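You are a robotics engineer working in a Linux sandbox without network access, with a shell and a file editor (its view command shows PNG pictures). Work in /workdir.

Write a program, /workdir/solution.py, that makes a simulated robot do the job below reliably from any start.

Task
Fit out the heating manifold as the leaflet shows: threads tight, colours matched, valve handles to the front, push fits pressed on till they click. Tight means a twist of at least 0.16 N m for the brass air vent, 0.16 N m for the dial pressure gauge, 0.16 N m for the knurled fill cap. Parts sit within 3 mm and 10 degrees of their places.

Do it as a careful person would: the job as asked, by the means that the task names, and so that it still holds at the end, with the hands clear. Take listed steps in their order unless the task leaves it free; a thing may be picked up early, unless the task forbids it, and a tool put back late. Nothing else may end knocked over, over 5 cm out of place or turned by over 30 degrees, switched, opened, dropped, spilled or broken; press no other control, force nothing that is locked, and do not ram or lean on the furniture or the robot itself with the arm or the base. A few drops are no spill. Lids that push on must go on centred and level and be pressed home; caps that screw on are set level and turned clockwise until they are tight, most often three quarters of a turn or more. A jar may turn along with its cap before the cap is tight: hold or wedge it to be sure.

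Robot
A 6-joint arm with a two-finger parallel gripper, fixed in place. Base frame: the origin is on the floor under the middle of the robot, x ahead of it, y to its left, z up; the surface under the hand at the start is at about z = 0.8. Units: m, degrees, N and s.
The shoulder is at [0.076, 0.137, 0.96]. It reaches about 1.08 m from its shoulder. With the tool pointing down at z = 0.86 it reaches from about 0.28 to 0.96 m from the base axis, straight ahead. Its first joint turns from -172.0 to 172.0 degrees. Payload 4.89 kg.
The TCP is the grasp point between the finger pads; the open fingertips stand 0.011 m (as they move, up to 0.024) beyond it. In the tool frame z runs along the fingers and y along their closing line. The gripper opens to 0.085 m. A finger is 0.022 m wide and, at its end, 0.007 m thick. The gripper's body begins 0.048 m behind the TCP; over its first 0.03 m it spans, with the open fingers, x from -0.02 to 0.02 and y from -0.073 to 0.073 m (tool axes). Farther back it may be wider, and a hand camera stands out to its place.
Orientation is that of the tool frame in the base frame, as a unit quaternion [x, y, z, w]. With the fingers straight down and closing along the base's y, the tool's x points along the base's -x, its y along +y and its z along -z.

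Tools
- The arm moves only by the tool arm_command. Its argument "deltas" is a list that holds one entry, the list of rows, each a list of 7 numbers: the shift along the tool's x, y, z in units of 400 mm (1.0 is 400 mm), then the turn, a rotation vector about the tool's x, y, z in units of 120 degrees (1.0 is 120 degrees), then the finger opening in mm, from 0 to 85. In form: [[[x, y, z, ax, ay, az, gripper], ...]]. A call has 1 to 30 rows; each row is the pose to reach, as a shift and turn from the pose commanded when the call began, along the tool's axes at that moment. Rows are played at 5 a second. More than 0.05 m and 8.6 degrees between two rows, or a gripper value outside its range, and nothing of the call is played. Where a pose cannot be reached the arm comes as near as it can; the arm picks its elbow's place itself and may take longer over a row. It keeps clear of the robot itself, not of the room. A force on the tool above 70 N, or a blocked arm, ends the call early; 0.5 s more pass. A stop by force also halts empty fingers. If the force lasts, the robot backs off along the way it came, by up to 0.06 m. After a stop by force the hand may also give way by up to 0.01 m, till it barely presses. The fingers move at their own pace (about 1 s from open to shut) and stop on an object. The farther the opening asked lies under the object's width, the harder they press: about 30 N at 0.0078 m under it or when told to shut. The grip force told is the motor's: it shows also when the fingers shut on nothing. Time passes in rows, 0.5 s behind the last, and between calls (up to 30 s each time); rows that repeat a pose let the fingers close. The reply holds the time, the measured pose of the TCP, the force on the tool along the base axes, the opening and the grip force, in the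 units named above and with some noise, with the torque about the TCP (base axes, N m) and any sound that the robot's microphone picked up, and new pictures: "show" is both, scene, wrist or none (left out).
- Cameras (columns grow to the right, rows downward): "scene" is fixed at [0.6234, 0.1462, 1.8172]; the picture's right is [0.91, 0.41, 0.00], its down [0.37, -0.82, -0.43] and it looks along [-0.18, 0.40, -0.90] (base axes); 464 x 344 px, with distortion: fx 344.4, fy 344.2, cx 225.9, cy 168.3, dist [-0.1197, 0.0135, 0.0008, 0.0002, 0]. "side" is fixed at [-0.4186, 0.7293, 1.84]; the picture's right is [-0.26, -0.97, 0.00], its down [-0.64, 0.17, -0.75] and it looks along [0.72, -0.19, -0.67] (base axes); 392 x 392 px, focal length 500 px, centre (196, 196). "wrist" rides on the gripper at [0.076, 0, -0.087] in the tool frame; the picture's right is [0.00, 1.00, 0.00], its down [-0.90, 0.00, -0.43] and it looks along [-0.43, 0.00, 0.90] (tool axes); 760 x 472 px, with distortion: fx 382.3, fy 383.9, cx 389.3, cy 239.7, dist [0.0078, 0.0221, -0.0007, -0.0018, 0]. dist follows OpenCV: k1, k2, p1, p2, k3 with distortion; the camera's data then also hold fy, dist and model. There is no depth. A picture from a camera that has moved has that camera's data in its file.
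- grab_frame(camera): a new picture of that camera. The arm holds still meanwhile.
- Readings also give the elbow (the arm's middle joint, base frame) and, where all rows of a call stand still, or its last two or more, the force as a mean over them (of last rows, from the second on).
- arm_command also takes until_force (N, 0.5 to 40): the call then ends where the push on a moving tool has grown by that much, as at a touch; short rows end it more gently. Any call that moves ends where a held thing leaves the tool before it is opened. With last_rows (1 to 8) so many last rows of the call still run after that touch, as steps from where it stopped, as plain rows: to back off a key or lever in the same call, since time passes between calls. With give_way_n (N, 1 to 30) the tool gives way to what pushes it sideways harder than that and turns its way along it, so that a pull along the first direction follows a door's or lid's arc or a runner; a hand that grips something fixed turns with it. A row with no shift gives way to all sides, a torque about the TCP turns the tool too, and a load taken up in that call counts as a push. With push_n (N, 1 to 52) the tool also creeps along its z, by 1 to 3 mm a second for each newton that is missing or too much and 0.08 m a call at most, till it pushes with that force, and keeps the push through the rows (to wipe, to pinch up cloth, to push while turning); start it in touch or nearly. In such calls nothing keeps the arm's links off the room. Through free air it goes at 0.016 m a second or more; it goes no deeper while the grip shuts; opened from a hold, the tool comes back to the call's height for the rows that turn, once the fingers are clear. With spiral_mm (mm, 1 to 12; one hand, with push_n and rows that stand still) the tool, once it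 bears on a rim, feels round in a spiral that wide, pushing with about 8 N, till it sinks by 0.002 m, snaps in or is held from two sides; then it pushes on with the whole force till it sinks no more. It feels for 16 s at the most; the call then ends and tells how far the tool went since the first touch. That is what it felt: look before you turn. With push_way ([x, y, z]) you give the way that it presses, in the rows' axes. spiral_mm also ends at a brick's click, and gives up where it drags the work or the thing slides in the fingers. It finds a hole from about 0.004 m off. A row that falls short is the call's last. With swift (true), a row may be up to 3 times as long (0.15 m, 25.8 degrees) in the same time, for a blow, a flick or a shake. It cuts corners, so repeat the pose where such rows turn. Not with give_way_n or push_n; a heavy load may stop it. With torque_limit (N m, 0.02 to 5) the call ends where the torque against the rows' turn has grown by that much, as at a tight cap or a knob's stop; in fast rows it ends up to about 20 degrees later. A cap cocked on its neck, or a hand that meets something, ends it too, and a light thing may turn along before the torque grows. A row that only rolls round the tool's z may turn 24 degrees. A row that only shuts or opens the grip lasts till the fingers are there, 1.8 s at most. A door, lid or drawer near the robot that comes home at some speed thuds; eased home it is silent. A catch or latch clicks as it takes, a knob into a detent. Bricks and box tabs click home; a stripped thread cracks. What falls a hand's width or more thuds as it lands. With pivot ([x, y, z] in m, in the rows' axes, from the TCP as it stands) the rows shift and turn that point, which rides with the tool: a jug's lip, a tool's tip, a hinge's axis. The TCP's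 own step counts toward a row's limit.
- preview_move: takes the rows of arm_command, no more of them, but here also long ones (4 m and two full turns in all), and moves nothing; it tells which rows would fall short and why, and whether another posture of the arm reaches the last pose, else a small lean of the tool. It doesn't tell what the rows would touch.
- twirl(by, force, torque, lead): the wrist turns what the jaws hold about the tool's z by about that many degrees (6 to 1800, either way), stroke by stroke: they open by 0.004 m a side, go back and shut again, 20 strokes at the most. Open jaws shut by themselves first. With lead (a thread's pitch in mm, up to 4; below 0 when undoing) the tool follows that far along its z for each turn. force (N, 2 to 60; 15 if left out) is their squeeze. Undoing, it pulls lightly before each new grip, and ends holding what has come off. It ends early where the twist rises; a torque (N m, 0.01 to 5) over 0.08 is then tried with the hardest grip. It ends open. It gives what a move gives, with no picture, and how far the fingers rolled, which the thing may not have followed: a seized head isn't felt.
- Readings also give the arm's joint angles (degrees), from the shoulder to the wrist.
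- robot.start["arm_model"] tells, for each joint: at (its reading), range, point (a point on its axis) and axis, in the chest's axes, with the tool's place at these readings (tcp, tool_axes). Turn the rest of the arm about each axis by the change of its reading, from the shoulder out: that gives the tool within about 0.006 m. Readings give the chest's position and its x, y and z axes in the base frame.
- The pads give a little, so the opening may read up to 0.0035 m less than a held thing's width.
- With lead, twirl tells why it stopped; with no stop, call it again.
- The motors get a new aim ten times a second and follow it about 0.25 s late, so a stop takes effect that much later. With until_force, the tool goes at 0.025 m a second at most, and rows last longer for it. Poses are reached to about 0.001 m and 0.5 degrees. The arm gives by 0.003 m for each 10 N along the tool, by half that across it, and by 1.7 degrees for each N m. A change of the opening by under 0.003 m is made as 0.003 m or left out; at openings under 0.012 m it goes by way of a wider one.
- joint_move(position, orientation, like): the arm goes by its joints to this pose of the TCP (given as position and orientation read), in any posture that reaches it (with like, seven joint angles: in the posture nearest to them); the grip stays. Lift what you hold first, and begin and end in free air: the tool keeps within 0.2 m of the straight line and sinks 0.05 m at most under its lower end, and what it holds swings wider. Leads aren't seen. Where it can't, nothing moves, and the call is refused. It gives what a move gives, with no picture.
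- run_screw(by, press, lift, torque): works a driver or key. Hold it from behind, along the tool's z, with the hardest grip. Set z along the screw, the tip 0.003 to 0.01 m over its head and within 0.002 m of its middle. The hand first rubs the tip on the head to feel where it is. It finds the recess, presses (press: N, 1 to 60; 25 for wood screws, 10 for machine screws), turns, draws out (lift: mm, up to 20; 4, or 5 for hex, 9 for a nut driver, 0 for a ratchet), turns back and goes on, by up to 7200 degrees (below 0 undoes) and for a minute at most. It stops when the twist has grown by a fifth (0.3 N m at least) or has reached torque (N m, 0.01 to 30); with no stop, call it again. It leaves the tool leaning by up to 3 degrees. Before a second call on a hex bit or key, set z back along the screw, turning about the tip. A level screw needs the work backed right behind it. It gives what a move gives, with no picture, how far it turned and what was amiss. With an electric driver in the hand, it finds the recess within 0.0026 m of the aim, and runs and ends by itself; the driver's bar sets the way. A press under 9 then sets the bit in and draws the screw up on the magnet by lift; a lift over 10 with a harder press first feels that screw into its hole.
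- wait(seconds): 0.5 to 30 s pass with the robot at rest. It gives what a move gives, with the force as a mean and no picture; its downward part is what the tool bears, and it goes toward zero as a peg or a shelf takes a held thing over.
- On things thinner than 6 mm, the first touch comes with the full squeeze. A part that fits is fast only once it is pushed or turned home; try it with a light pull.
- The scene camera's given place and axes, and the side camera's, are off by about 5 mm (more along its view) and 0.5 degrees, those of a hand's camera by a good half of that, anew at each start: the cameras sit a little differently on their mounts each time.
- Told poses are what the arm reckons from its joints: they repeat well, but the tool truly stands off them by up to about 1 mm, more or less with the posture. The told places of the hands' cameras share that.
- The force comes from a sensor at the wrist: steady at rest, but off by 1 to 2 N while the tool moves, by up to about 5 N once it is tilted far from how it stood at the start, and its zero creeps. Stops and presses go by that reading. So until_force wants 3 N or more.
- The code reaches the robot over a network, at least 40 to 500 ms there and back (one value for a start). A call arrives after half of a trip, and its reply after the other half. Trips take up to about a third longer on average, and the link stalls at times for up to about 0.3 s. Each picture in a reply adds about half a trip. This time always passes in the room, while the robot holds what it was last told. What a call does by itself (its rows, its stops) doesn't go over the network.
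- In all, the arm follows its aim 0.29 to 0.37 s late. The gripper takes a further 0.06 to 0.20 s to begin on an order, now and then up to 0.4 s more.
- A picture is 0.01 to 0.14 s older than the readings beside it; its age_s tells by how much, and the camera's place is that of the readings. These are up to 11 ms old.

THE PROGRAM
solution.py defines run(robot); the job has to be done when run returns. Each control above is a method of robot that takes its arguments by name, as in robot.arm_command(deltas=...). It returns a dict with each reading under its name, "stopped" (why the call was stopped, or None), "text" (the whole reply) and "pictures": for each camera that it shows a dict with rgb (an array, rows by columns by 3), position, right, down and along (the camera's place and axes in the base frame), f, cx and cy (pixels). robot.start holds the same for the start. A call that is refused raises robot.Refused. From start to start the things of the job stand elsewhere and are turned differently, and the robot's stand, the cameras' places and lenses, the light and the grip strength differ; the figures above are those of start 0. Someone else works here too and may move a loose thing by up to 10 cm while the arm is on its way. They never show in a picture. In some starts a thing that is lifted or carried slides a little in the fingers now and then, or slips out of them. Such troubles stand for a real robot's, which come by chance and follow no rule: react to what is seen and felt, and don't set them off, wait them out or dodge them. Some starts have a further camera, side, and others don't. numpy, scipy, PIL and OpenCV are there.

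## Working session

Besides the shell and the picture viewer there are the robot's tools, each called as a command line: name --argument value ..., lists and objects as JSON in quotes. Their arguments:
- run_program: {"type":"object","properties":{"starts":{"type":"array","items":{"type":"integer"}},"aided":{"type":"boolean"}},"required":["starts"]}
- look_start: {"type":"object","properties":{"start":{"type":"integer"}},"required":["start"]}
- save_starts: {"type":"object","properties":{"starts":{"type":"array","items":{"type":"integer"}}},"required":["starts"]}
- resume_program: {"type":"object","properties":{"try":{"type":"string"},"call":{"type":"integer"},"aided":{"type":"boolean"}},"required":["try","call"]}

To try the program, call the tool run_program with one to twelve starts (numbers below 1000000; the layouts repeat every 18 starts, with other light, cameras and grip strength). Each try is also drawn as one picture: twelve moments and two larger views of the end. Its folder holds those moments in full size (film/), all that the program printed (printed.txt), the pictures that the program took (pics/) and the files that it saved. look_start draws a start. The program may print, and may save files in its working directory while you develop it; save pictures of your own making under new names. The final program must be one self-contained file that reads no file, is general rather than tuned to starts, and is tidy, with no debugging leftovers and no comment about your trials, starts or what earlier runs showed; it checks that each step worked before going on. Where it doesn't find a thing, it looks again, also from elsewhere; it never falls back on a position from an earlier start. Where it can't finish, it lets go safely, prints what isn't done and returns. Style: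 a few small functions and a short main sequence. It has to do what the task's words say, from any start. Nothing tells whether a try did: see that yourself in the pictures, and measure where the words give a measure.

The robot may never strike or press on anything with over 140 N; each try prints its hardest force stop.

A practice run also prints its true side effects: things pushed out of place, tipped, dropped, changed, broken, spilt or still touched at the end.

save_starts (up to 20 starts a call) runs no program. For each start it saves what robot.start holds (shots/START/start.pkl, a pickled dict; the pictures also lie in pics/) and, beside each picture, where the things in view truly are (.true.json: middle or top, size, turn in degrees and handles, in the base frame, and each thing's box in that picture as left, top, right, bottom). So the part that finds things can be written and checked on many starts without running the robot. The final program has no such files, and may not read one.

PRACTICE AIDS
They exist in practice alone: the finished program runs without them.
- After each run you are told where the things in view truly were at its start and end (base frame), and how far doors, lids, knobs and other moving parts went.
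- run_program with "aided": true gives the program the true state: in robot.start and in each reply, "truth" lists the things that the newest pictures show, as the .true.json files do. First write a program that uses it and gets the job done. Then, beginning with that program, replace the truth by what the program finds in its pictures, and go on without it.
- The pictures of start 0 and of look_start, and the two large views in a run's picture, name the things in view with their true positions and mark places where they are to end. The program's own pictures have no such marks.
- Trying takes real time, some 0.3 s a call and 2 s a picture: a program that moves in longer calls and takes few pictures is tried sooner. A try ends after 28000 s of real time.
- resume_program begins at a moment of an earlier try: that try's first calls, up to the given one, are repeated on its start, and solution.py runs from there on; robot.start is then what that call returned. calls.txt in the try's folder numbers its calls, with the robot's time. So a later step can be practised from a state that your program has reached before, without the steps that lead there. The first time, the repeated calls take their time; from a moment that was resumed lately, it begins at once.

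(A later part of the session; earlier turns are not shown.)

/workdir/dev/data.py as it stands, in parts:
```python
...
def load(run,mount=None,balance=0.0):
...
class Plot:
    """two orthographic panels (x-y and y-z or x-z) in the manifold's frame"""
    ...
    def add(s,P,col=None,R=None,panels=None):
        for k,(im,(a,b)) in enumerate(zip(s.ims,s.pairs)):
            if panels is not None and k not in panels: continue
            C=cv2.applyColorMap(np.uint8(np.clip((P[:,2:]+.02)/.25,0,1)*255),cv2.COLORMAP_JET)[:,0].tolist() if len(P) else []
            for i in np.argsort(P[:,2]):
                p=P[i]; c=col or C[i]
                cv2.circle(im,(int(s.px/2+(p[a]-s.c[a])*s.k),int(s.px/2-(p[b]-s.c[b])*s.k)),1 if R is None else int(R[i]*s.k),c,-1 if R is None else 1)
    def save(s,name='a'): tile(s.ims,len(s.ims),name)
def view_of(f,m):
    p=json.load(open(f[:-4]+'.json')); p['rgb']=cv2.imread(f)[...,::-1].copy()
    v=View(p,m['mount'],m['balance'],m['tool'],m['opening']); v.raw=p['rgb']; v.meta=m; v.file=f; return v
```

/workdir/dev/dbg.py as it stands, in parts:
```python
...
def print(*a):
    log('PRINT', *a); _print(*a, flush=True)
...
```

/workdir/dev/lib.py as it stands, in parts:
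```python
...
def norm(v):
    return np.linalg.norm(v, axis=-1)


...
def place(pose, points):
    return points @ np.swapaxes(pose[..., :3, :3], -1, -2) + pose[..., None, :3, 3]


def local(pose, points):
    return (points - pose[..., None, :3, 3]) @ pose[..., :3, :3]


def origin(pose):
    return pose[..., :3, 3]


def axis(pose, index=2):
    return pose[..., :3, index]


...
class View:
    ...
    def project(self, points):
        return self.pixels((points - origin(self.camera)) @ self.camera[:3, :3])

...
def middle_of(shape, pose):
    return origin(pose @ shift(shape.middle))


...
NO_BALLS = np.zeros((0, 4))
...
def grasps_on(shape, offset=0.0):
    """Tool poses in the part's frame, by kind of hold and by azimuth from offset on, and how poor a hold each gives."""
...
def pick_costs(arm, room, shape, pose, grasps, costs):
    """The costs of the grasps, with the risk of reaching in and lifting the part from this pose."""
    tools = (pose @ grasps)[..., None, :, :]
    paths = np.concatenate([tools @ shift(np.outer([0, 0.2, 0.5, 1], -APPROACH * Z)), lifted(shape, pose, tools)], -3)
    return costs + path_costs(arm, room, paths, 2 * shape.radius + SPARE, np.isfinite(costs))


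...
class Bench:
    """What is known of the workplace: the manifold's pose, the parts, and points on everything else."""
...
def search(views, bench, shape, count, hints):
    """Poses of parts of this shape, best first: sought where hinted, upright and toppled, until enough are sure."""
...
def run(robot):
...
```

run_program --starts '[157,147,156,144,145,146]' --aided true

```text
start 157: the program ran to its end; ended at 2275 s after 822 calls; force stops 0; side effects: none; picture: runs/023_start157/film.png
truly, at the start (base frame, m): brass air vent middle [0.367, 0.627, 0.825], turned -42.0 degrees; dial pressure gauge middle [0.277, 0.687, 0.831], turned -90.0 degrees; knurled fill cap middle [0.477, 0.334, 0.808], turned 149.0 degrees; red push fit valve middle [0.373, 0.743, 0.839], turned -45.0 degrees; blue push fit valve middle [0.422, 0.793, 0.839], turned -45.0 degrees; yellow push fit valve middle [0.356, 0.693, 0.822], turned 143.0 degrees; red banded pipe tail middle [0.781, 0.421, 0.854], turned -45.0 degrees; blue banded pipe tail middle [0.704, 0.343, 0.854], turned -45.0 degrees; yellow banded pipe tail middle [0.742, 0.382, 0.854], turned -45.0 degrees; white push fit cap middle [0.384, 0.453, 0.813], turned -125.0 degrees; white push fit cap middle [0.554, 0.254, 0.813], turned -96.0 degrees; white push fit cap middle [0.651, 0.31, 0.822], turned 132.0 degrees
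truly, at the end (base frame, m): brass air vent middle [0.372, 0.633, 0.825], turned 48.0 degrees; dial pressure gauge middle [0.624, 0.501, 0.891], turned -131.0 degrees; knurled fill cap middle [0.665, 0.46, 0.881], turned 88.0 degrees; red push fit valve middle [0.497, 0.62, 0.903], turned -43.0 degrees; blue push fit valve middle [0.538, 0.579, 0.903], turned -45.0 degrees; yellow push fit valve middle [0.579, 0.538, 0.903], turned 134.0 degrees; red banded pipe tail middle [0.782, 0.421, 0.854], turned -45.0 degrees; blue banded pipe tail middle [0.704, 0.343, 0.854], turned -45.0 degrees; yellow banded pipe tail middle [0.583, 0.542, 0.958], turned -56.0 degrees; white push fit cap middle [0.384, 0.453, 0.813], turned -125.0 degrees; white push fit cap middle [0.554, 0.254, 0.813], turned -96.0 degrees; white push fit cap middle [0.651, 0.311, 0.822], turned 132.0 degrees; heating manifold middle [0.562, 0.562, 0.851], turned -45.0 degrees; manifold kit board middle [0.538, 0.538, 0.819], turned -45.0 degrees; manifold leaflet middle [0.746, 0.701, 0.933], turned -45.0 degrees; arbor press ram middle [0.923, 0.456, 0.99], slid to -0.0 (shut 0.0, open 0.04)
truly, parts that move: arbor press ram slides from 0 (shut) to 40 (open) mm: -0 at the start, -0 to -0 on the way, -0 at the end; drill driver chuck turns from 0 (shut) to 360 (open) degrees: -0 at the start, -0 to -0 on the way, -0 at the end; drill driver trigger slides from 0 (shut) to 8 (open) mm: -0 at the start, -0 to -0 on the way, -0 at the end; drill driver battery release button slides from 0 (shut) to 4 (open) mm: -0 at the start, -0 to -0 on the way, -0 at the end; arbor press lever turns from 0 (shut) to 100 (open) degrees: -0 at the start, -0 to -0 on the way, -0 at the end; glue gun switch turns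 from -8 (shut) to 8 (open) degrees: -8 at the start, -8 to -8 on the way, -8 at the end; smoke detector test button slides from 0 (shut) to 4 (open) mm: -0 at the start, -0 to -0 on the way, -0 at the end; glue gun trigger slides from 0 (shut) to 12 (open) mm: -0 at the start, -0 to -0 on the way, -0 at the end
fill cap: the arm was stopped on its way
yellow valve: it slipped out of the fingers
yellow valve: it sat askew
yellow tail: it did not click
yellow tail: it did not click
yellow tail: it did not click
yellow tail: it did not click
yellow tail: it did not click
yellow tail: it did not click
yellow tail: it did not click
yellow tail: it did not click
yellow tail: it did not click
yellow tail: it did not click
yellow tail: it did not click
yellow tail: it did not click
yellow tail: it did not click
yellow tail: it did not click
Not done: air vent, red tail, blue tail, yellow tail, cap on the red tail, cap on the blue tail, cap on the yellow tail

start 147: the program ran to its end; ended at 3529 s after 1841 calls; force stops 0; side effects: none; picture: runs/023_start147/film.png
truly, at the start (base frame, m): brass air vent middle [0.244, 0.371, 0.816], turned -133.0 degrees; dial pressure gauge middle [0.213, 0.549, 0.822], turned -42.0 degrees; knurled fill cap middle [0.509, 0.396, 0.817], turned -29.0 degrees; red push fit valve middle [0.321, 0.693, 0.822], turned 22.0 degrees; blue push fit valve middle [0.387, 0.757, 0.839], turned -45.0 degrees; yellow push fit valve middle [0.288, 0.658, 0.839], turned -45.0 degrees; red banded pipe tail middle [0.746, 0.385, 0.854], turned -45.0 degrees; blue banded pipe tail middle [0.668, 0.308, 0.854], turned -45.0 degrees; yellow banded pipe tail middle [0.707, 0.346, 0.854], turned -45.0 degrees; white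 push fit cap middle [0.412, 0.333, 0.813], turned -6.0 degrees; white push fit cap middle [0.574, 0.303, 0.822], turned -45.0 degrees; white push fit cap middle [0.587, 0.245, 0.822], turned -9.0 degrees; drill driver chuck middle [0.267, 0.846, 1.007], turned to -0.0 degrees (shut 0.0, open 360.0)
truly, at the end (base frame, m): brass air vent middle [0.244, 0.371, 0.816], turned -133.0 degrees; dial pressure gauge middle [0.589, 0.465, 0.891], turned -164.0 degrees; knurled fill cap middle [0.63, 0.424, 0.886], turned -68.0 degrees; red push fit valve middle [0.461, 0.584, 0.903], turned -46.0 degrees; blue push fit valve middle [0.453, 0.427, 0.82], turned 61.0 degrees; yellow push fit valve middle [0.544, 0.502, 0.903], turned -42.0 degrees; red banded pipe tail middle [0.746, 0.385, 0.854], turned -45.0 degrees; blue banded pipe tail middle [0.668, 0.308, 0.854], turned -45.0 degrees; yellow banded pipe tail middle [0.548, 0.507, 0.958], turned 8.0 degrees; white push fit cap middle [0.412, 0.333, 0.813], turned -6.0 degrees; white push fit cap middle [0.548, 0.507, 0.996], turned 50.0 degrees; white push fit cap middle [0.587, 0.245, 0.822], turned -9.0 degrees; heating manifold middle [0.527, 0.527, 0.851], turned -45.0 degrees; manifold kit board middle [0.502, 0.502, 0.819], turned -45.0 degrees; manifold leaflet middle [0.716, 0.668, 0.933], turned -45.0 degrees; arbor press ram middle [0.887, 0.421, 0.99], slid to -0.0 (shut 0.0, open 0.04)
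truly, parts that move: drill driver chuck turns from 0 (shut) to 360 (open) degrees: -0 at the start, -0 to -0 on the way, -0 at the end; arbor press ram slides from 0 (shut) to 40 (open) mm: -0 at the start, -0 to -0 on the way, -0 at the end; drill driver trigger slides from 0 (shut) to 8 (open) mm: -0 at the start, -0 to -0 on the way, -0 at the end; drill driver battery release button slides from 0 (shut) to 4 (open) mm: -0 at the start, -0 to -0 on the way, -0 at the end; arbor press lever turns from 0 (shut) to 100 (open) degrees: -0 at the start, -0 to -0 on the way, -0 at the end; glue gun switch turns from -8 (shut) to 8 (open) degrees: -8 at the start, -8 to -8 on the way, -8 at the end; smoke detector test button slides from 0 (shut) to 4 (open) mm: -0 at the start, -0 to -0 on the way, -0 at the end; glue gun trigger slides from 0 (shut) to 12 (open) mm: -0 at the start, -0 to -0 on the way, -0 at the end
fill cap: it slipped out of the fingers
fill cap: it is not where it was looked for
fill cap: it is not where it was looked for
fill cap: it is not where it was looked for
fill cap: it is not where it was looked for
fill cap: it is not where it was looked for
fill cap: it is not where it was looked for
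fill cap: it is not where it was looked for
fill cap: it is not where it was looked for
fill cap: it is not where it was looked for
fill cap: it is not where it was looked for
fill cap: it is not where it was looked for
fill cap: it is not where it was looked for
fill cap: it is not where it was looked for
red valve: the arm was stopped on its way
red valve: it did not click
red valve: it sat askew
blue valve: it is not seen in its place
blue valve: it is not seen in its place
blue valve: it is not seen in its place
blue valve: it is not seen in its place
blue valve: it is not seen in its place
blue valve: it is not seen in its place
blue valve: it is not seen in its place
blue valve: it is not seen in its place
blue valve: it is not seen in its place
blue valve: it is not seen in its place
blue valve: it is not seen in its place
blue valve: it is not seen in its place
blue valve: it is not seen in its place
blue valve: it is not seen in its place
yellow tail: it slipped out of the fingers
Not done: air vent, fill cap, blue valve, red tail, blue tail, cap on the red tail, cap on the blue tail

start 156: the program ran to its end; ended at 1561 s after 547 calls; force stops 0; side effects: none; picture: runs/023_start156/film.png
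truly, at the start (base frame, m): brass air vent middle [0.415, 0.726, 0.825], turned -3.0 degrees; dial pressure gauge middle [0.513, 0.462, 0.831], turned 168.0 degrees; knurled fill cap middle [0.581, 0.306, 0.817], turned -47.0 degrees; red push fit valve middle [0.443, 0.672, 0.839], turned -45.0 degrees; blue push fit valve middle [0.466, 0.738, 0.82], turned 163.0 degrees; yellow push fit valve middle [0.394, 0.623, 0.839], turned -45.0 degrees; red banded pipe tail middle [0.852, 0.35, 0.854], turned -45.0 degrees; blue banded pipe tail middle [0.774, 0.272, 0.854], turned -45.0 degrees; yellow banded pipe tail middle [0.813, 0.311, 0.854], turned -45.0 degrees; white push fit cap middle [0.5, 0.314, 0.813], turned 39.0 degrees; white push fit cap middle [0.702, 0.305, 0.822], turned -104.0 degrees; white push fit cap middle [0.794, 0.141, 0.812], turned 48.0 degrees; oak moulding middle [0.856, 0.092, 0.84], turned -45.0 degrees; green block battery middle [0.863, 0.184, 0.808], turned -45.0 degrees
truly, at the end (base frame, m): brass air vent middle [0.415, 0.726, 0.825], turned -3.0 degrees; dial pressure gauge middle [0.694, 0.43, 0.891], turned 111.0 degrees; knurled fill cap middle [0.735, 0.389, 0.881], turned -28.0 degrees; red push fit valve middle [0.567, 0.549, 0.903], turned -46.0 degrees; blue push fit valve middle [0.608, 0.508, 0.903], turned -45.0 degrees; yellow push fit valve middle [0.649, 0.467, 0.903], turned -48.0 degrees; red banded pipe tail middle [0.852, 0.35, 0.854], turned -45.0 degrees; blue banded pipe tail middle [0.774, 0.272, 0.854], turned -45.0 degrees; yellow banded pipe tail middle [0.653, 0.471, 0.958], turned -54.0 degrees; white push fit cap middle [0.5, 0.314, 0.813], turned 39.0 degrees; white push fit cap middle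 [0.702, 0.305, 0.822], turned -104.0 degrees; white push fit cap middle [0.653, 0.471, 0.996], turned 90.0 degrees; heating manifold middle [0.633, 0.492, 0.851], turned -45.0 degrees; manifold kit board middle [0.608, 0.467, 0.819], turned -45.0 degrees; manifold leaflet middle [0.8, 0.654, 0.933], turned -46.0 degrees; arbor press ram middle [0.993, 0.385, 0.99], slid to -0.0 (shut 0.0, open 0.04)
truly, parts that move: arbor press ram slides from 0 (shut) to 40 (open) mm: -0 at the start, -0 to -0 on the way, -0 at the end; drill driver chuck turns from 0 (shut) to 360 (open) degrees: -0 at the start, -0 to -0 on the way, -0 at the end; drill driver trigger slides from 0 (shut) to 8 (open) mm: -0 at the start, -0 to -0 on the way, -0 at the end; drill driver battery release button slides from 0 (shut) to 4 (open) mm: -0 at the start, -0 to -0 on the way, -0 at the end; arbor press lever turns from 0 (shut) to 100 (open) degrees: -0 at the start, -0 to -0 on the way, -0 at the end; glue gun switch turns from -8 (shut) to 8 (open) degrees: -8 at the start, -8 to -8 on the way, -8 at the end; smoke detector test button slides from 0 (shut) to 4 (open) mm: -0 at the start, -0 to -0 on the way, -0 at the end; glue gun trigger slides from 0 (shut) to 12 (open) mm: -0 at the start, -0 to -0 on the way, -0 at the end
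fill cap: it slipped out of the fingers
fill cap: it is not where it was looked for
fill cap: it does not go into its port
red valve: it sat askew
blue valve: the arm was stopped on its way
cap on the yellow tail: it slipped out of the fingers
Not done: air vent, red tail, blue tail, cap on the red tail, cap on the blue tail

start 144: the program ran to its end; ended at 4610 s after 2115 calls; force stops 0; side effects: none; picture: runs/023_start144/film.png
truly, at the start (base frame, m): brass air vent middle [0.393, 0.853, 0.825], turned -135.0 degrees; dial pressure gauge middle [0.38, 0.672, 0.831], turned 82.0 degrees; knurled fill cap middle [0.592, 0.419, 0.817], turned -166.0 degrees; red push fit valve middle [0.408, 0.779, 0.839], turned -45.0 degrees; blue push fit valve middle [0.457, 0.828, 0.839], turned -45.0 degrees; yellow push fit valve middle [0.359, 0.729, 0.839], turned -45.0 degrees; red banded pipe tail middle [0.817, 0.456, 0.854], turned -45.0 degrees; blue banded pipe tail middle [0.739, 0.378, 0.854], turned -45.0 degrees; yellow banded pipe tail middle [0.778, 0.417, 0.854], turned -45.0 degrees; white push fit cap middle [0.419, 0.367, 0.813], turned -158.0 degrees; white push fit cap middle [0.776, 0.318, 0.822], turned -143.0 degrees; white push fit cap middle [0.722, 0.332, 0.822], turned 134.0 degrees; manifold kit board middle [0.573, 0.573, 0.819], turned -45.0 degrees; heating manifold middle [0.598, 0.598, 0.851], turned -45.0 degrees; green block battery middle [0.827, 0.29, 0.808], turned -45.0 degrees; oak moulding middle [0.82, 0.198, 0.84], turned -45.0 degrees
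truly, at the end (base frame, m): brass air vent middle [0.398, 0.847, 0.825], turned -47.0 degrees; dial pressure gauge middle [0.659, 0.536, 0.891], turned 131.0 degrees; knurled fill cap middle [0.7, 0.495, 0.881], turned -141.0 degrees; red push fit valve middle [0.415, 0.746, 0.82], turned -16.0 degrees; blue push fit valve middle [0.573, 0.613, 0.903], turned -45.0 degrees; yellow push fit valve middle [0.614, 0.573, 0.903], turned -46.0 degrees; red banded pipe tail middle [0.817, 0.456, 0.854], turned -45.0 degrees; blue banded pipe tail middle [0.739, 0.378, 0.854], turned -45.0 degrees; yellow banded pipe tail middle [0.618, 0.577, 0.958], turned -29.0 degrees; white push fit cap middle [0.419, 0.367, 0.813], turned -158.0 degrees; white push fit cap middle [0.619, 0.572, 1.01], turned -24.0 degrees; white push fit cap middle [0.722, 0.332, 0.822], turned 134.0 degrees; heating manifold middle [0.597, 0.597, 0.851], turned -45.0 degrees; manifold kit board middle [0.573, 0.573, 0.819], turned -45.0 degrees; manifold leaflet middle [0.766, 0.747, 0.933], turned -46.0 degrees; arbor press ram middle [0.958, 0.491, 0.99], slid to -0.0 (shut 0.0, open 0.04)
truly, parts that move: drill driver chuck turns from 0 (shut) to 360 (open) degrees: -0 at the start, -0 to -0 on the way, -0 at the end; arbor press ram slides from 0 (shut) to 40 (open) mm: -0 at the start, -0 to -0 on the way, -0 at the end; drill driver trigger slides from 0 (shut) to 8 (open) mm: -0 at the start, -0 to -0 on the way, -0 at the end; drill driver battery release button slides from 0 (shut) to 4 (open) mm: -0 at the start, -0 to -0 on the way, -0 at the end; arbor press lever turns from 0 (shut) to 100 (open) degrees: -0 at the start, -0 to -0 on the way, -0 at the end; glue gun switch turns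 from -8 (shut) to 8 (open) degrees: -8 at the start, -8 to -8 on the way, -8 at the end; smoke detector test button slides from 0 (shut) to 4 (open) mm: -0 at the start, -0 to -0 on the way, -0 at the end; glue gun trigger slides from 0 (shut) to 12 (open) mm: -0 at the start, -0 to -0 on the way, -0 at the end
pressure gauge: it slipped out of the fingers
fill cap: it is hidden or has moved
fill cap: it is not where it was looked for
fill cap: it slipped out of the fingers
fill cap: it is not where it was looked for
red valve: it slipped out of the fingers
red valve: there is no way to take it
red valve: there is no way to take it
red valve: there is no way to take it
red valve: there is no way to take it
red valve: there is no way to take it
red valve: the fingers met something on their way in
red valve: there is no way to take it
red valve: there is no way to take it
red valve: there is no way to take it
red valve: there is no way to take it
red valve: there is no way to take it
red valve: there is no way to take it
red valve: there is no way to take it
yellow valve: it is not seen in its place
yellow valve: it is not seen in its place
yellow valve: it is not seen in its place
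yellow valve: it is not seen in its place
yellow valve: it is not seen in its place
yellow valve: it is not seen in its place
yellow valve: it is not seen in its place
yellow valve: it is not seen in its place
yellow valve: it is not seen in its place
yellow valve: it is not seen in its place
yellow valve: it is not seen in its place
yellow valve: it is not seen in its place
yellow valve: it is not seen in its place
yellow valve: it is not seen in its place
yellow tail: it sat askew
cap on the yellow tail: it is not seen in its place
cap on the yellow tail: it is not seen in its place
cap on the yellow tail: it is not seen in its place
cap on the yellow tail: it is not seen in its place
cap on the yellow tail: it is not seen in its place
cap on the yellow tail: it is not seen in its place
cap on the yellow tail: it is not seen in its place
cap on the yellow tail: it is not seen in its place
cap on the yellow tail: it is not seen in its place
cap on the yellow tail: it is not seen in its place
cap on the yellow tail: it is not seen in its place
cap on the yellow tail: it is not seen in its place
cap on the yellow tail: it is not seen in its place
cap on the yellow tail: it is not seen in its place
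Not done: air vent, red valve, red tail, blue tail, cap on the red tail, cap on the blue tail, cap on the yellow tail

start 145: the program ran to its end; ended at 1479 s after 572 calls; force stops 0; side effects: none; picture: runs/023_start145/film.png
truly, at the start (base frame, m): brass air vent middle [0.292, 0.517, 0.825], turned -35.0 degrees; dial pressure gauge middle [0.507, 0.419, 0.831], turned 53.0 degrees; knurled fill cap middle [0.407, 0.305, 0.808], turned 101.0 degrees; red push fit valve middle [0.337, 0.708, 0.839], turned -45.0 degrees; blue push fit valve middle [0.387, 0.757, 0.839], turned -45.0 degrees; yellow push fit valve middle [0.288, 0.658, 0.839], turned -45.0 degrees; red banded pipe tail middle [0.746, 0.385, 0.854], turned -45.0 degrees; blue banded pipe tail middle [0.668, 0.308, 0.854], turned -45.0 degrees; yellow banded pipe tail middle [0.707, 0.346, 0.854], turned -45.0 degrees; white push fit cap middle [0.365, 0.265, 0.813], turned -150.0 degrees; white push fit cap middle [0.561, 0.254, 0.822], turned 100.0 degrees; white push fit cap middle [0.532, 0.194, 0.813], turned 46.0 degrees; heating manifold middle [0.527, 0.527, 0.851], turned -45.0 degrees; manifold kit board middle [0.502, 0.502, 0.819], turned -45.0 degrees
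truly, at the end (base frame, m): brass air vent middle [0.294, 0.519, 0.825], turned 52.0 degrees; dial pressure gauge middle [0.588, 0.465, 0.891], turned 74.0 degrees; knurled fill cap middle [0.629, 0.424, 0.881], turned -22.0 degrees; red push fit valve middle [0.461, 0.584, 0.903], turned -46.0 degrees; blue push fit valve middle [0.502, 0.543, 0.903], turned -45.0 degrees; yellow push fit valve middle [0.543, 0.502, 0.903], turned -44.0 degrees; red banded pipe tail middle [0.746, 0.385, 0.854], turned -45.0 degrees; blue banded pipe tail middle [0.668, 0.308, 0.854], turned -45.0 degrees; yellow banded pipe tail middle [0.548, 0.506, 0.958], turned -58.0 degrees; white push fit cap middle [0.295, 0.333, 0.812], turned 0.0 degrees; white push fit cap middle [0.561, 0.254, 0.822], turned 100.0 degrees; white push fit cap middle [0.532, 0.194, 0.813], turned 46.0 degrees; heating manifold middle [0.527, 0.527, 0.851], turned -45.0 degrees; manifold kit board middle [0.502, 0.502, 0.819], turned -45.0 degrees; manifold leaflet middle [0.712, 0.673, 0.933], turned -44.0 degrees; arbor press ram middle [0.887, 0.421, 0.99], slid to -0.0 (shut 0.0, open 0.04)
truly, parts that move: arbor press ram slides from 0 (shut) to 40 (open) mm: -0 at the start, -0 to -0 on the way, -0 at the end; drill driver chuck turns from 0 (shut) to 360 (open) degrees: -0 at the start, -0 to -0 on the way, -0 at the end; arbor press lever turns from 0 (shut) to 100 (open) degrees: -0 at the start, -0 to -0 on the way, -0 at the end; glue gun switch turns from -8 (shut) to 8 (open) degrees: -8 at the start, -8 to -8 on the way, -8 at the end; smoke detector test button slides from 0 (shut) to 4 (open) mm: -0 at the start, -0 to -0 on the way, -0 at the end; glue gun trigger slides from 0 (shut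) to 12 (open) mm: -0 at the start, -0 to -0 on the way, -0 at the end; drill driver trigger slides from 0 (shut) to 8 (open) mm: -0 at the start, -0 to -0 on the way, -0 at the end; drill driver direction switch slides from 0 (shut) to 8 (open) mm: 0 at the start, 0 to 0 on the way, 0 at the end
pressure gauge: it slipped out of the fingers
fill cap: the arm was stopped on its way
yellow valve: it is not seen in its place
yellow valve: it is not seen in its place
yellow valve: it is not seen in its place
yellow valve: it is not seen in its place
yellow valve: it is not seen in its place
yellow valve: it is not seen in its place
yellow valve: it is not seen in its place
yellow valve: it is not seen in its place
yellow valve: it is not seen in its place
yellow valve: it is not seen in its place
yellow valve: it is not seen in its place
yellow valve: it is not seen in its place
yellow valve: it is not seen in its place
yellow valve: it is not seen in its place
cap on the yellow tail: it is not seen in its place
cap on the yellow tail: it is not seen in its place
cap on the yellow tail: it is not seen in its place
cap on the yellow tail: it is not seen in its place
cap on the yellow tail: it is not seen in its place
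cap on the yellow tail: it is not seen in its place
cap on the yellow tail: it is not seen in its place
cap on the yellow tail: it is not seen in its place
cap on the yellow tail: it is not seen in its place
cap on the yellow tail: it is not seen in its place
cap on the yellow tail: it is not seen in its place
cap on the yellow tail: it is not seen in its place
cap on the yellow tail: it is not seen in its place
cap on the yellow tail: it is not seen in its place
Not done: air vent, red tail, blue tail, cap on the red tail, cap on the blue tail, cap on the yellow tail

start 146: the program ran to its end; ended at 4037 s after 2164 calls; force stops 0; side effects: none; picture: runs/023_start146/film.png
truly, at the start (base frame, m): brass air vent middle [0.305, 0.531, 0.816], turned 51.0 degrees; dial pressure gauge middle [0.408, 0.544, 0.831], turned 83.0 degrees; knurled fill cap middle [0.492, 0.339, 0.808], turned 43.0 degrees; red push fit valve middle [0.443, 0.743, 0.839], turned -45.0 degrees; blue push fit valve middle [0.493, 0.793, 0.839], turned -45.0 degrees; yellow push fit valve middle [0.394, 0.694, 0.839], turned -45.0 degrees; red banded pipe tail middle [0.852, 0.421, 0.854], turned -45.0 degrees; blue banded pipe tail middle [0.774, 0.343, 0.854], turned -45.0 degrees; yellow banded pipe tail middle [0.813, 0.382, 0.854], turned -45.0 degrees; white push fit cap middle [0.529, 0.37, 0.813], turned -160.0 degrees; white push fit cap middle [0.767, 0.385, 0.822], turned 142.0 degrees; white push fit cap middle [0.773, 0.274, 0.822], turned 38.0 degrees
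truly, at the end (base frame, m): brass air vent middle [0.305, 0.531, 0.816], turned 51.0 degrees; dial pressure gauge middle [0.694, 0.501, 0.891], turned 124.0 degrees; knurled fill cap middle [0.711, 0.477, 0.882], turned 120.0 degrees; red push fit valve middle [0.567, 0.62, 0.903], turned -46.0 degrees; blue push fit valve middle [0.608, 0.579, 0.903], turned -45.0 degrees; yellow push fit valve middle [0.649, 0.538, 0.903], turned -44.0 degrees; red banded pipe tail middle [0.852, 0.421, 0.854], turned -45.0 degrees; blue banded pipe tail middle [0.774, 0.343, 0.854], turned -45.0 degrees; yellow banded pipe tail middle [0.652, 0.542, 0.958], turned -34.0 degrees; white push fit cap middle [0.529, 0.37, 0.813], turned -160.0 degrees; white push fit cap middle [0.652, 0.543, 0.996], turned 167.0 degrees; white push fit cap middle [0.773, 0.274, 0.822], turned 39.0 degrees; heating manifold middle [0.633, 0.562, 0.851], turned -45.0 degrees; manifold kit board middle [0.608, 0.537, 0.819], turned -45.0 degrees; manifold leaflet middle [0.794, 0.742, 0.933], turned -45.0 degrees; drill driver chuck middle [0.373, 0.882, 1.007], turned to -0.0 degrees (shut 0.0, open 360.0)
truly, parts that move: drill driver chuck turns from 0 (shut) to 360 (open) degrees: -0 at the start, -0 to -0 on the way, -0 at the end; arbor press ram slides from 0 (shut) to 40 (open) mm: -0 at the start, -0 to -0 on the way, -0 at the end; drill driver trigger slides from 0 (shut) to 8 (open) mm: -0 at the start, -0 to -0 on the way, -0 at the end; drill driver battery release button slides from 0 (shut) to 4 (open) mm: -0 at the start, -0 to -0 on the way, -0 at the end; arbor press lever turns from 0 (shut) to 100 (open) degrees: -0 at the start, -0 to -0 on the way, -0 at the end; glue gun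 switch turns from -8 (shut) to 8 (open) degrees: -8 at the start, -8 to -8 on the way, -8 at the end; smoke detector test button slides from 0 (shut) to 4 (open) mm: -0 at the start, -0 to -0 on the way, -0 at the end; glue gun trigger slides from 0 (shut) to 12 (open) mm: -0 at the start, -0 to -0 on the way, -0 at the end
fill cap: it slipped out of the fingers
fill cap: it is not where it was looked for
fill cap: it is not where it was looked for
fill cap: it is not where it was looked for
fill cap: it is not where it was looked for
fill cap: it is not where it was looked for
fill cap: it is not where it was looked for
fill cap: it is not where it was looked for
fill cap: it is not where it was looked for
fill cap: it is not where it was looked for
fill cap: it is not where it was looked for
fill cap: it is not where it was looked for
fill cap: it is not where it was looked for
fill cap: it is not where it was looked for
red valve: it did not click
red valve: it is not where it was looked for
red valve: there is no way to take it
red valve: there is no way to take it
red valve: there is no way to take it
cap on the yellow tail: the fingers did not get hold of it
cap on the yellow tail: it is not where it was looked for
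Not done: air vent, fill cap, red tail, blue tail, cap on the red tail, cap on the blue tail
```

```bash
cd /workdir; cp dev/final_v1.py solution.py; md5sum solution.py
for s in 157 147 156 144 145 146; do echo "== $s"; grep -E "FAULT" runs/023_start$s/log.txt | awk '{$1="";printf "%s;",$0}'; echo; done
echo; echo "== 145 yellow valve"; awk '/FAULT yellow valve/{f=1} f{print; if(++n>26) exit}' runs/023_start145/log.txt | cut -c1-175
```

```text
51cda3b9103ec71e17bac98671e6a664  solution.py
== 157
 FAULT fill cap drop; FAULT red valve slide; FAULT blue valve slide aside; FAULT yellow valve perch;
== 147
 FAULT fill cap drop; FAULT red valve slide; FAULT blue valve perch; FAULT yellow valve slide aside; FAULT yellow tail drop;
== 156
 FAULT fill cap drop; FAULT red valve slide; FAULT blue valve slide aside; FAULT yellow valve perch; FAULT cap on the yellow tail drop;
== 144
 FAULT fill cap drop; FAULT blue valve slide; FAULT yellow valve perch; FAULT cap on the yellow tail perch;
== 145
 FAULT pressure gauge drop; FAULT red valve slide; FAULT blue valve slide aside; FAULT yellow valve perch; FAULT cap on the yellow tail perch;
== 146
 FAULT fill cap drop; FAULT red valve perch; FAULT blue valve slide; FAULT yellow valve slide aside; FAULT cap on the yellow tail perch;

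== 145 yellow valve
 908.3 FAULT yellow valve perch
 914.4 #319 let_go yellow valve cpu 180
 917.5 #321 press_home yellow valve cpu 180
 924.9     #324 {'until_force': 28} tcp [ 28.2   3.4 147.1] roll -10 stopped=row 16: F force=[0.4, -0.8, -0.1] gripper=0.0
 926.5 #325 verify yellow valve cpu 180
 936.7       settle 2 2 1.20
 936.7       VERIFY yellow valve 1.20 [ 0.1  0.3  6.9 -0.4  1.6  1.9]  off truth [2.1 1.5 1.9] tilt 2/1 yaw -44.0
 936.7 PRINT yellow valve: it is not seen in its place
 936.7 #330 free_hand yellow valve cpu 180
 939.0 #331 verify yellow valve cpu 180
 946.8       settle 2 2 1.13
 946.8       VERIFY yellow valve 1.13 [-0.4  0.2  6.6 -0.1  1.5 -0.3]  off truth [1.8 1.7 1.6] tilt 1/1 yaw -44.0
 946.8 PRINT yellow valve: it is not seen in its place
 946.8 #335 free_hand yellow valve cpu 181
 949.0 #336 verify yellow valve cpu 181
 957.3       settle 2 2 1.19
 957.3       VERIFY yellow valve 1.19 [0.6 0.5 6.8 0.2 0.5 1.8]  off truth [2.3 0.9 1.9] tilt 1/1 yaw -44.0
 957.3 PRINT yellow valve: it is not seen in its place
 957.3 #340 free_hand yellow valve cpu 181
 959.6 #341 verify yellow valve cpu 181
 968.7       settle 2 2 1.23
 968.7       VERIFY yellow valve 1.23 [ 0.5  0.2  7.  -0.4  1.1  2.3]  off truth [2.1 1.1 2. ] tilt 1/1 yaw -44.0
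 968.7 PRINT yellow valve: it is not seen in its place
 968.7 #345 free_hand yellow valve cpu 181
 970.9 #346 verify yellow valve cpu 181
 978.9       settle 2 2 1.14
 978.9       VERIFY yellow valve 1.14 [-0.3  0.2  6.4  0.3  1.5  1.3]  off truth [2.  1.9 1.4] tilt 1/1 yaw -44.0
```

```bash
cd /workdir; echo "== 144 yellow valve"; awk '/FAULT yellow valve/{f=1} f{print; if(++n>20) exit}' runs/023_start144/log.txt | cut -c1-175; echo "== 147 blue"; awk '/FAULT blue valve/{f=1} f{print; if(++n>9) exit}' runs/023_start147/log.txt | cut -c1-175;  echo "== 157 yellow"; awk '/FAULT yellow valve/{f=1} f{print; if(++n>12) exit}' runs/023_start157/log.txt | cut -c1-175
```

```text
== 144 yellow valve
3985.6 FAULT yellow valve perch
3991.9 #1848 let_go yellow valve cpu 724
3995.2 #1850 press_home yellow valve cpu 724
4002.7     #1853 {'until_force': 28} tcp [ 31.5   3.3 148.6] roll 22 stopped=row 16: F force=[0.7, 0.9, -1.3] gripper=0.0
4004.2 #1854 verify yellow valve cpu 724
4014.6       settle 2 2 1.11
4014.6       VERIFY yellow valve 1.11 [-0.8 -0.2  7.5  0.2  1.2 -5.3]  off truth [ 0.7 -0.  -0.6] tilt 1/0 yaw -51.0
4014.6 PRINT yellow valve: it is not seen in its place
4014.6 #1859 free_hand yellow valve cpu 724
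4017.0 #1860 verify yellow valve cpu 724
4026.2       settle 2 2 1.24
4026.2       VERIFY yellow valve 1.24 [-0.2 -0.3  7.3 -0.4 -0.3 -4.1]  off truth [ 0.7 -0.5 -0.6] tilt 1/0 yaw -51.0
4026.2 PRINT yellow valve: it is not seen in its place
4026.2 #1864 free_hand yellow valve cpu 725
4028.6 #1865 verify yellow valve cpu 725
4038.0       settle 2 2 1.23
4038.0       VERIFY yellow valve 1.23 [-0.1  0.1  7.5  0.7  0.1 -5.5]  off truth [ 1.  -0.7 -0.5] tilt 1/0 yaw -51.0
4038.0 PRINT yellow valve: it is not seen in its place
4038.0 #1869 free_hand yellow valve cpu 725
4040.4 #1870 verify yellow valve cpu 725
4050.1       settle 2 2 1.21
== 147 blue
3141.7 FAULT blue valve perch
3147.3 #1658 let_go blue valve cpu 710
3150.3 #1660 press_home blue valve cpu 710
3157.8     #1663 {'until_force': 28} tcp [-29.1   0.2 118.8] roll 25 force=[-0.7, 1.3, -1.1] gripper=0.0
3159.6 #1664 verify blue valve cpu 710
3169.1       settle 2 2 0.36
3169.1       VERIFY blue valve 0.36 [-0.  -0.2  0.5  0.7 -4.  -0. ]  off truth [57.2  0.3  1. ] tilt 4/0 yaw -46.0
3169.1       settle 2 7 0.38
3169.1       VERIFY blue valve 0.38 [ 0.9  0.1 -2.7  0.1 -1.3 -0.5]  off truth [57.5 -0.6 -2.5] tilt 1/0 yaw -46.0
3169.1 PRINT blue valve: it is not seen in its place
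== 157 yellow
1119.3 FAULT yellow valve perch
1129.1 #400 let_go yellow valve cpu 190
1132.6 #402 press_home yellow valve cpu 190
1142.2     #405 {'until_force': 28} tcp [ 28.5   0.1 140.6] roll 96 stopped=row 18: F force=[-1.4, -0.3, 2.4] gripper=0.0
1143.8 #406 verify yellow valve cpu 190
1157.5       settle 2 2 1.11
1157.5       VERIFY yellow valve 1.11 [-0.4  0.1  0.4  0.1  0.8  5.1]  off truth [ 0.3 -0.4  1.3] tilt 1/180 yaw 139.0
1157.5 #411 set_straight yellow valve cpu 190
1168.6     #414 {'until_force': 4} tcp [ 29.6   1.  106.5] roll -44 force=[-1.0, 0.3, 0.1] gripper=0.036
1175.9 PRINT yellow valve: it sat askew
1175.9 #418 free_hand yellow valve cpu 191
1178.0 #419 verify yellow valve cpu 191
1188.0       settle 2 2 1.15
```

```bash
cd /workdir
echo "== 144 red valve"; awk '/inspect red valve/{f=1} f' runs/023_start144/log.txt | grep -v "settle\|search\|tail\|cap \|air vent\|blue valve\|yellow valve" | head -48 | cut -c1-170
echo "== 147 fill"; awk '/FAULT fill cap/{f=1} f' runs/023_start147/log.txt | head -20 | cut -c1-150
echo "== slides"; for s in 147 156 157; do grep -A7 "FAULT.*slide" runs/023_start$s/log.txt | grep -v "^--\|press_home\|verify" | cut -c1-165 | grep "FAULT\|spiral\|PRINT\|let_go"; done
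```

```text
== 144 red valve
1099.3 #424 inspect red valve cpu 193
1109.1       mid [-262.1    0.8   23.9] axis [0.0, -0.0, 1.0] | off truth [ 1.1 -0.9 -0.5] tilt 0/0 yaw -45.0
1109.1 #428 plan red valve cpu 194
1109.1       lean 0 tip at [ 0.   0.  21.5] to_port True tool axis at goal [0.0, -0.0, -1.0]
1109.1 #428 pick red valve cpu 195
1120.3     #432 {'until_force': 4} tcp [-262.2    0.5   39.7] roll -19 force=[0.1, 0.5, -0.9] gripper=0.0355
1124.3     #434 {} foot [-262.4    0.6   37.8] roll -19 stopped=row 6: the held thing left the tool force=[-0.3, 0.5, -1.3] gripper=0.0163
1124.3 PRINT red valve: it slipped out of the fingers
1124.3 #434 free_hand red valve cpu 195
1126.3 #435 let_go red valve cpu 195
1129.8 #437 survey  cpu 195
1289.3       red valve mid [-228.9  -19.7    6.6] axis [-0.49, 0.87, 0.01] | off truth [ 0.8  0.1 -0. ] tilt 89/90 yaw -16.0
1289.3 #538 inspect red valve cpu 233
1349.2       mid [-229.1  -20.5    6. ] axis [-0.49, 0.87, -0.0] | off truth [ 0.6 -0.7 -0.6] tilt 90/90 yaw -16.0
1349.2 #549 plan red valve cpu 236
1349.2 PRINT red valve: there is no way to take it
1349.2 #549 free_hand red valve cpu 237
1354.7 #550 survey  cpu 237
1512.6       red valve mid [-229.   -19.7    6.3] axis [-0.49, 0.87, 0.02] | off truth [ 0.6  0.2 -0.4] tilt 89/90 yaw -16.0
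1512.6 #651 inspect red valve cpu 268
1574.0       mid [-229.1  -20.5    6.2] axis [-0.5, 0.87, -0.0] | off truth [ 0.6 -0.7 -0.4] tilt 90/90 yaw -16.0
1574.0 #662 plan red valve cpu 271
1574.0 PRINT red valve: there is no way to take it
1574.0 #662 free_hand red valve cpu 272
1579.1 #663 survey  cpu 272
1738.3       red valve mid [-229.   -19.8    6.5] axis [-0.49, 0.87, 0.03] | off truth [ 0.7  0.1 -0.1] tilt 88/90 yaw -16.0
1738.3 #764 inspect red valve cpu 307
1798.5       mid [-229.1  -20.5    5.9] axis [-0.49, 0.87, 0.0] | off truth [ 0.5 -0.7 -0.5] tilt 90/90 yaw -16.0
1798.5 #775 plan red valve cpu 310
1798.5 PRINT red valve: there is no way to take it
1798.5 #775 free_hand red valve cpu 311
1803.5 #776 survey  cpu 311
1963.1       red valve mid [-229.2  -19.6    6.5] axis [-0.5, 0.87, 0.04] | off truth [ 0.4  0.3 -0.2] tilt 88/90 yaw -16.0
1963.1 #877 inspect red valve cpu 352
2023.7       mid [-229.1  -20.5    6.1] axis [-0.5, 0.87, 0.0] | off truth [ 0.6 -0.7 -0.5] tilt 90/90 yaw -16.0
2023.7 #888 plan red valve cpu 356
2023.7 PRINT red valve: there is no way to take it
2023.7 #888 free_hand red valve cpu 358
2029.5 #889 survey  cpu 358
2191.7       red valve mid [-228.7  -19.7    6.6] axis [-0.49, 0.87, 0.01] | off truth [0.9 0.1 0.2] tilt 90/90 yaw -16.0
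2191.7 #990 inspect red valve cpu 396
2252.2       mid [-229.1  -20.4    6.1] axis [-0.5, 0.87, 0.0] | off truth [ 0.6 -0.6 -0.7] tilt 90/90 yaw -16.0
2252.2 #1001 plan red valve cpu 399
2252.2 PRINT red valve: there is no way to take it
2252.2 #1001 free_hand red valve cpu 400
2257.1 #1002 survey  cpu 400
2416.1       red valve mid [-228.9  -19.7    6.9] axis [-0.49, 0.87, 0.02] | off truth [0.8 0.1 0.1] tilt 89/90 yaw -16.0
2416.1 #1103 inspect red valve cpu 441
== 147 fill
 354.0 FAULT fill cap drop
 361.9 PRINT fill cap: it slipped out of the fingers
 361.9 #125 free_hand fill cap cpu 98
 363.6 #126 let_go fill cap cpu 98
 366.7 #128 inspect fill cap cpu 98
 375.4       settle 2 10 0.94
 375.4       settle 2 99 0.88
 375.4       settle 2 2 0.89
 375.4       settle 2 5 0.91
 375.4       settle 2 1 0.89
 391.9       settle 5 10 0.78
 391.9       settle 5 99 0.72
 391.9       settle 5 2 0.71
 391.9       settle 5 5 0.71
 391.9       settle 5 1 0.69
 391.9 PRINT fill cap: it is not where it was looked for
 391.9 #139 free_hand fill cap cpu 106
 399.0 #140 survey  cpu 106
 476.1       search air vent [(1.17, [-88, -308])]
 476.1       search fill cap [(0.48, [-262, -81]), (0.33, [125, 32]), (0.26, [-135, 31])]
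== slides
2878.0 FAULT red valve slide
2901.4     #1561 {'spiral_mm': 4, 'push_n': 8} foot [-84.6   0.1  50.7] roll -74 force=[2.7, 11.5, 4.3] gripper=0.0248 the too=[0.0004, -0.0021, -0.001]
3326.1 FAULT yellow valve slide aside
3337.3     #1751 {'spiral_mm': 4, 'push_n': 8} foot [27.  -2.2 60.1] roll 20 stopped=row 2: it sank and bears again, or is held from two sides force=[-1.1, 0.5, -2.5
3337.3 #1751 let_go yellow valve cpu 721
 882.9 FAULT red valve slide
 893.5     #278 {'spiral_mm': 4, 'push_n': 8} foot [-86.2   0.3  57.2] roll -8 stopped=row 2: it sank and bears again, or is held from two sides force=[-0.4, -0.8, 1
 893.5 #278 let_go red valve cpu 147
1207.5 FAULT blue valve slide aside
1220.5     #421 {'spiral_mm': 4, 'push_n': 8} foot [-25.8   0.8  60.3] roll 138 stopped=row 2: it sank and bears again, or is held from two sides force=[0.1, -0.4, 0
1220.5 #421 let_go blue valve cpu 176
 688.7 FAULT red valve slide
 699.2     #220 {'spiral_mm': 4, 'push_n': 8} foot [-87.1   1.   55.5] roll -30 stopped=row 2: it sank and bears again, or is held from two sides force=[0.9, 1.3, -0
 699.2 #220 let_go red valve cpu 139
 754.1 FAULT blue valve slide aside
 768.0     #248 {'spiral_mm': 4, 'push_n': 8} foot [-28.8  -1.8  56.4] roll 25 stopped=row 2: it sank and bears again, or is held from two sides force=[-1.2, -0.4, 0
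 768.0 #248 let_go blue valve cpu 143
```

```bash
cd /workdir/dev; cat src/*.py > lib.py; ls ../runs/023_start144/*.pkl | head -5; grep -A3 "plan red valve" ../runs/023_start144/log.txt | grep lean; cat > t48.py <<'E'
from data import *
import sys
np.set_printoptions(precision=1)
class FakeArm(Arm):
    def __init__(s,base): s.base=base; s.load=NO_BALLS; s.held=None
def state(run,n):
    pose,clutter,parts=pickle.load(open(f'/workdir/runs/{run}/survey{n}.pkl','rb'))
    B=Bench(pose); B.clutter=clutter
    for p,(nm,ps) in zip(B.parts,parts): p.pose=ps
    st=pickle.load(open('/workdir/shots/%d/start.pkl'%(int(run.split('start')[1])%18),'rb'))
    return FakeArm(np.add(st['chest position'],st['arm_model']['point'][0])),B
if __name__=='__main__':
    arm,B=state('023_start144',538); part=B.parts[3]; shape=part.shape
    print('handle',axis(part.pose,0)@B.pose[:3,:3])
    def count(tag):
        room=B.room(part); n=0; best=np.inf
        for off in (0,7.5,3.75,11.25):
            g,c=grasps_on(shape,off); pk=pick_costs(arm,room,shape,part.pose,g,c); n+=np.isfinite(pk).sum(); best=min(best,pk.min())
        print(tag,'feasible picks',n,'%.1f'%best)
    count('all')
    keep=[p.pose for p in B.parts]
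    for i in (4,5): B.parts[i].pose=None
    count('no other valves')
    for p,k in zip(B.parts,keep): p.pose=k
    c=B.clutter; B.clutter=c[:0]; count('no clutter'); B.clutter=c
    P=local(B.pose,B.room(part).fine.data); m=local(B.pose,middle_of(shape,part.pose)[None])[0]
    pl=Plot(m,.11,480,((0,1),(0,2))); pl.add(P[(abs(P-m)<.11).all(1)]); pl.add(local(B.pose,place(part.pose,shape.skin)),(255,0,255)); pl.save()
    meta=pickle.load(open('/workdir/runs/023_start144/meta.pkl','rb')); F=sorted(glob.glob('/workdir/runs/023_start144/pics/*_wrist.png'),key=lambda f:int(os.path.basename(f).split('_')[0]))[1:]
    f=[f for mm,f in zip(meta,F) if mm['tag']=='inspect' and 538<mm['call']<550][3]
    im=cv2.resize(cv2.imread(f)[::-1,::-1][36:436,180:580],(480,480)); cv2.imwrite('/workdir/v/a.png',np.hstack([cv2.imread('/workdir/v/a.png'),im]))
E
OMP_NUM_THREADS=1 python3 -u t48.py
```

```text
../runs/023_start144/meta.pkl
../runs/023_start144/survey1103.pkl
../runs/023_start144/survey1233.pkl
../runs/023_start144/survey1346.pkl
../runs/023_start144/survey1459.pkl
1109.1       lean 0 tip at [ 0.   0.  21.5] to_port True tool axis at goal [0.0, -0.0, -1.0]
2477.9       lean 120 tip at [ 1.3 -3.7  8.3] to_port False tool axis at goal [-0.52, -0.0, -0.85]
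handle [-0.9 -0.5 -0.2]
all feasible picks 0 inf
no other valves feasible picks 19 9.0
no clutter feasible picks 72 5.7
```

View /workdir/v/a.png

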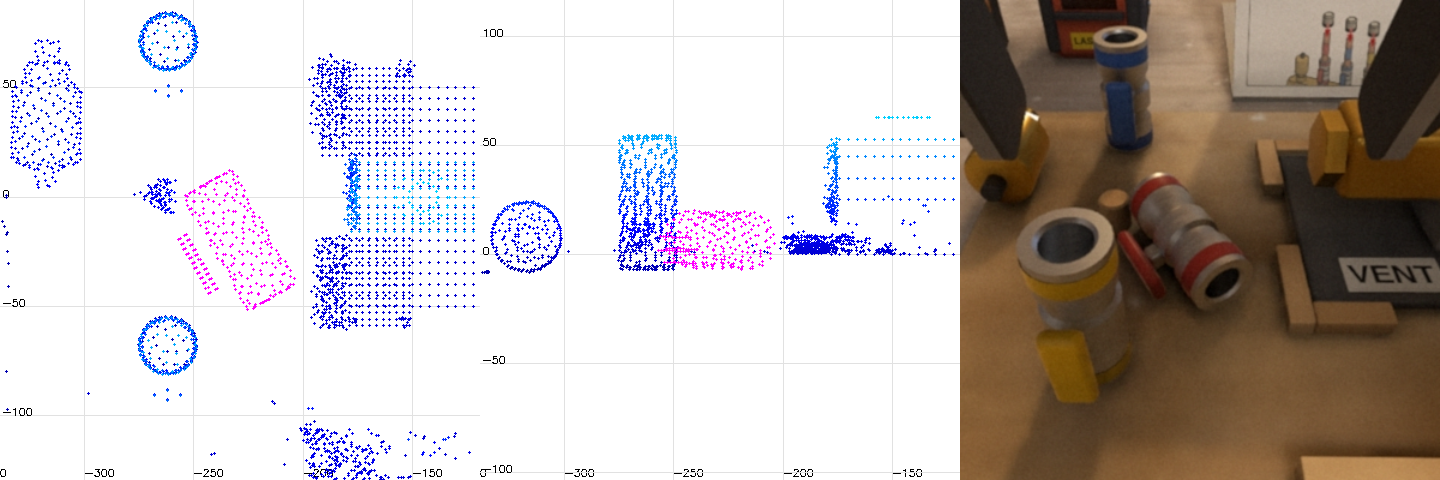

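```bash
cd /workdir; python3 - <<'E'
import glob,re
for f in sorted(glob.glob('runs/01[4-8]*/log.txt')+glob.glob('runs/023*/log.txt')):
    L=open(f).read().split('\n'); last=None; forced=-99
    for i,l in enumerate(L):
        m=re.search(r'#\d+ (pick|set_in|lay_down|check_hold) (.*) cpu',l)
        if m: last=(m.group(1),m.group(2))
        if 'FORCED' in l or ('FAULT' in l and 'drop' in l): forced=i
        if ('left the tool' in l or 'slipped out' in l) and i-forced>5 and not ('slipped' in l and 'left the tool' in L[i-1]):
            print(f.split('/')[1],last,re.sub(r'\s+',' ',l)[:95])
E
cd dev; cat > t49.py <<'E'
from data import *
d='/workdir/runs/023_start145'; meta=pickle.load(open(d+'/meta.pkl','rb')); F=sorted(glob.glob(d+'/pics/*_wrist.png'),key=lambda f:int(os.path.basename(f).split('_')[0]))[1:]
c=np.array([.712,.673,.933]); best=[]
for m,f in list(zip(meta,F))[7:37]:
    v=view_of(f,m); p=v.project(c); best.append((norm(p-v.centre)+300*norm(origin(v.camera)-c),f,p))
_,f,p=min(best,key=lambda b:b[0]); im=cv2.getRectSubPix(cv2.imread(f),(520,330),tuple(map(float,p)))[::-1,::-1]
cv2.imwrite('/workdir/v/a.png',cv2.resize(im,None,fx=1.7,fy=1.7,interpolation=cv2.INTER_CUBIC))
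E
python3 t49.py
```

```text
014_start3 ('pick', 'red valve')  670.3 #156 {} foot [-237.1 -44. 31.1] roll 138 stopped=row 4: the held thing left the tool for
014_start3 ('check_hold', 'red valve')  872.7 #228 {'until_force': 4} foot [ 71.2 -130.5 18. ] roll -123 stopped=row 11: the held thin
014_start5 ('set_in', 'fill cap')  478.4 #111 {} foot [ 43.6 -111.6 139.3] roll -2 stopped=row 5: the held thing left the tool fo
014_start5 ('pick', 'blue tail') 1198.6 #373 {} foot [254.7 -55.4 39.3] roll -30 stopped=row 6: the held thing left the tool for
016_start82 ('set_in', 'red valve')  752.4 #201 {} foot [-110.7 5.9 175. ] roll -22 stopped=row 8: the held thing left the tool hea
017_start83 ('set_in', 'cap on the blue tail') 1434.4 #492 {} foot [ -0.1 -123.3 220.9] roll 78 stopped=row 5: the held thing left the tool he
017_start83 ('set_in', 'cap on the yellow tail') 1697.1 #624 {} foot [-49.7 -83.6 199.8] roll 99 stopped=row 4: the held thing left the tool for
017_start89 ('pick', 'air vent')  439.1 #199 {} foot [-41.7 -85.8 53.9] roll 55 stopped=row 7: the held thing left the tool forc
018_start111 ('pick', 'blue tail') 1370.8 #383 {} foot [255.4 -54.5 66.9] roll -20 stopped=row 10: the held thing left the tool fo
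018_start112 ('pick', 'red tail')  922.1 #291 {} foot [256.2 53.8 42.9] roll -36 stopped=row 7: the held thing left the tool forc
023_start144 ('pick', 'pressure gauge')  191.3 #86 {} foot [-207.5 -100.8 38.2] roll -78 stopped=row 6: the held thing left the tool fo
023_start144 ('pick', 'red valve') 1124.3 #434 {} foot [-262.4 0.6 37.8] roll -19 stopped=row 6: the held thing left the tool forc
023_start145 ('set_in', 'fill cap')  388.9 #132 {} foot [132.9 -44.6 140.5] roll 31 stopped=row 8: the held thing left the tool hea
023_start147 ('lay_down', 'red valve') 2663.1 #1435 {} foot [-197.9 -30.6 146.9] roll -59 stopped=row 5: the held thing left the tool 
023_start156 ('lay_down', 'blue valve') 1001.6 #319 {} foot [-255.6 -0.8 193.8] roll 156 stopped=row 4: the held thing left the tool he
023_start157 ('pick', 'yellow valve')  839.4 #275 {} foot [-243.8 -25. 40.4] roll 6 stopped=row 5: the held thing left the tool force
```

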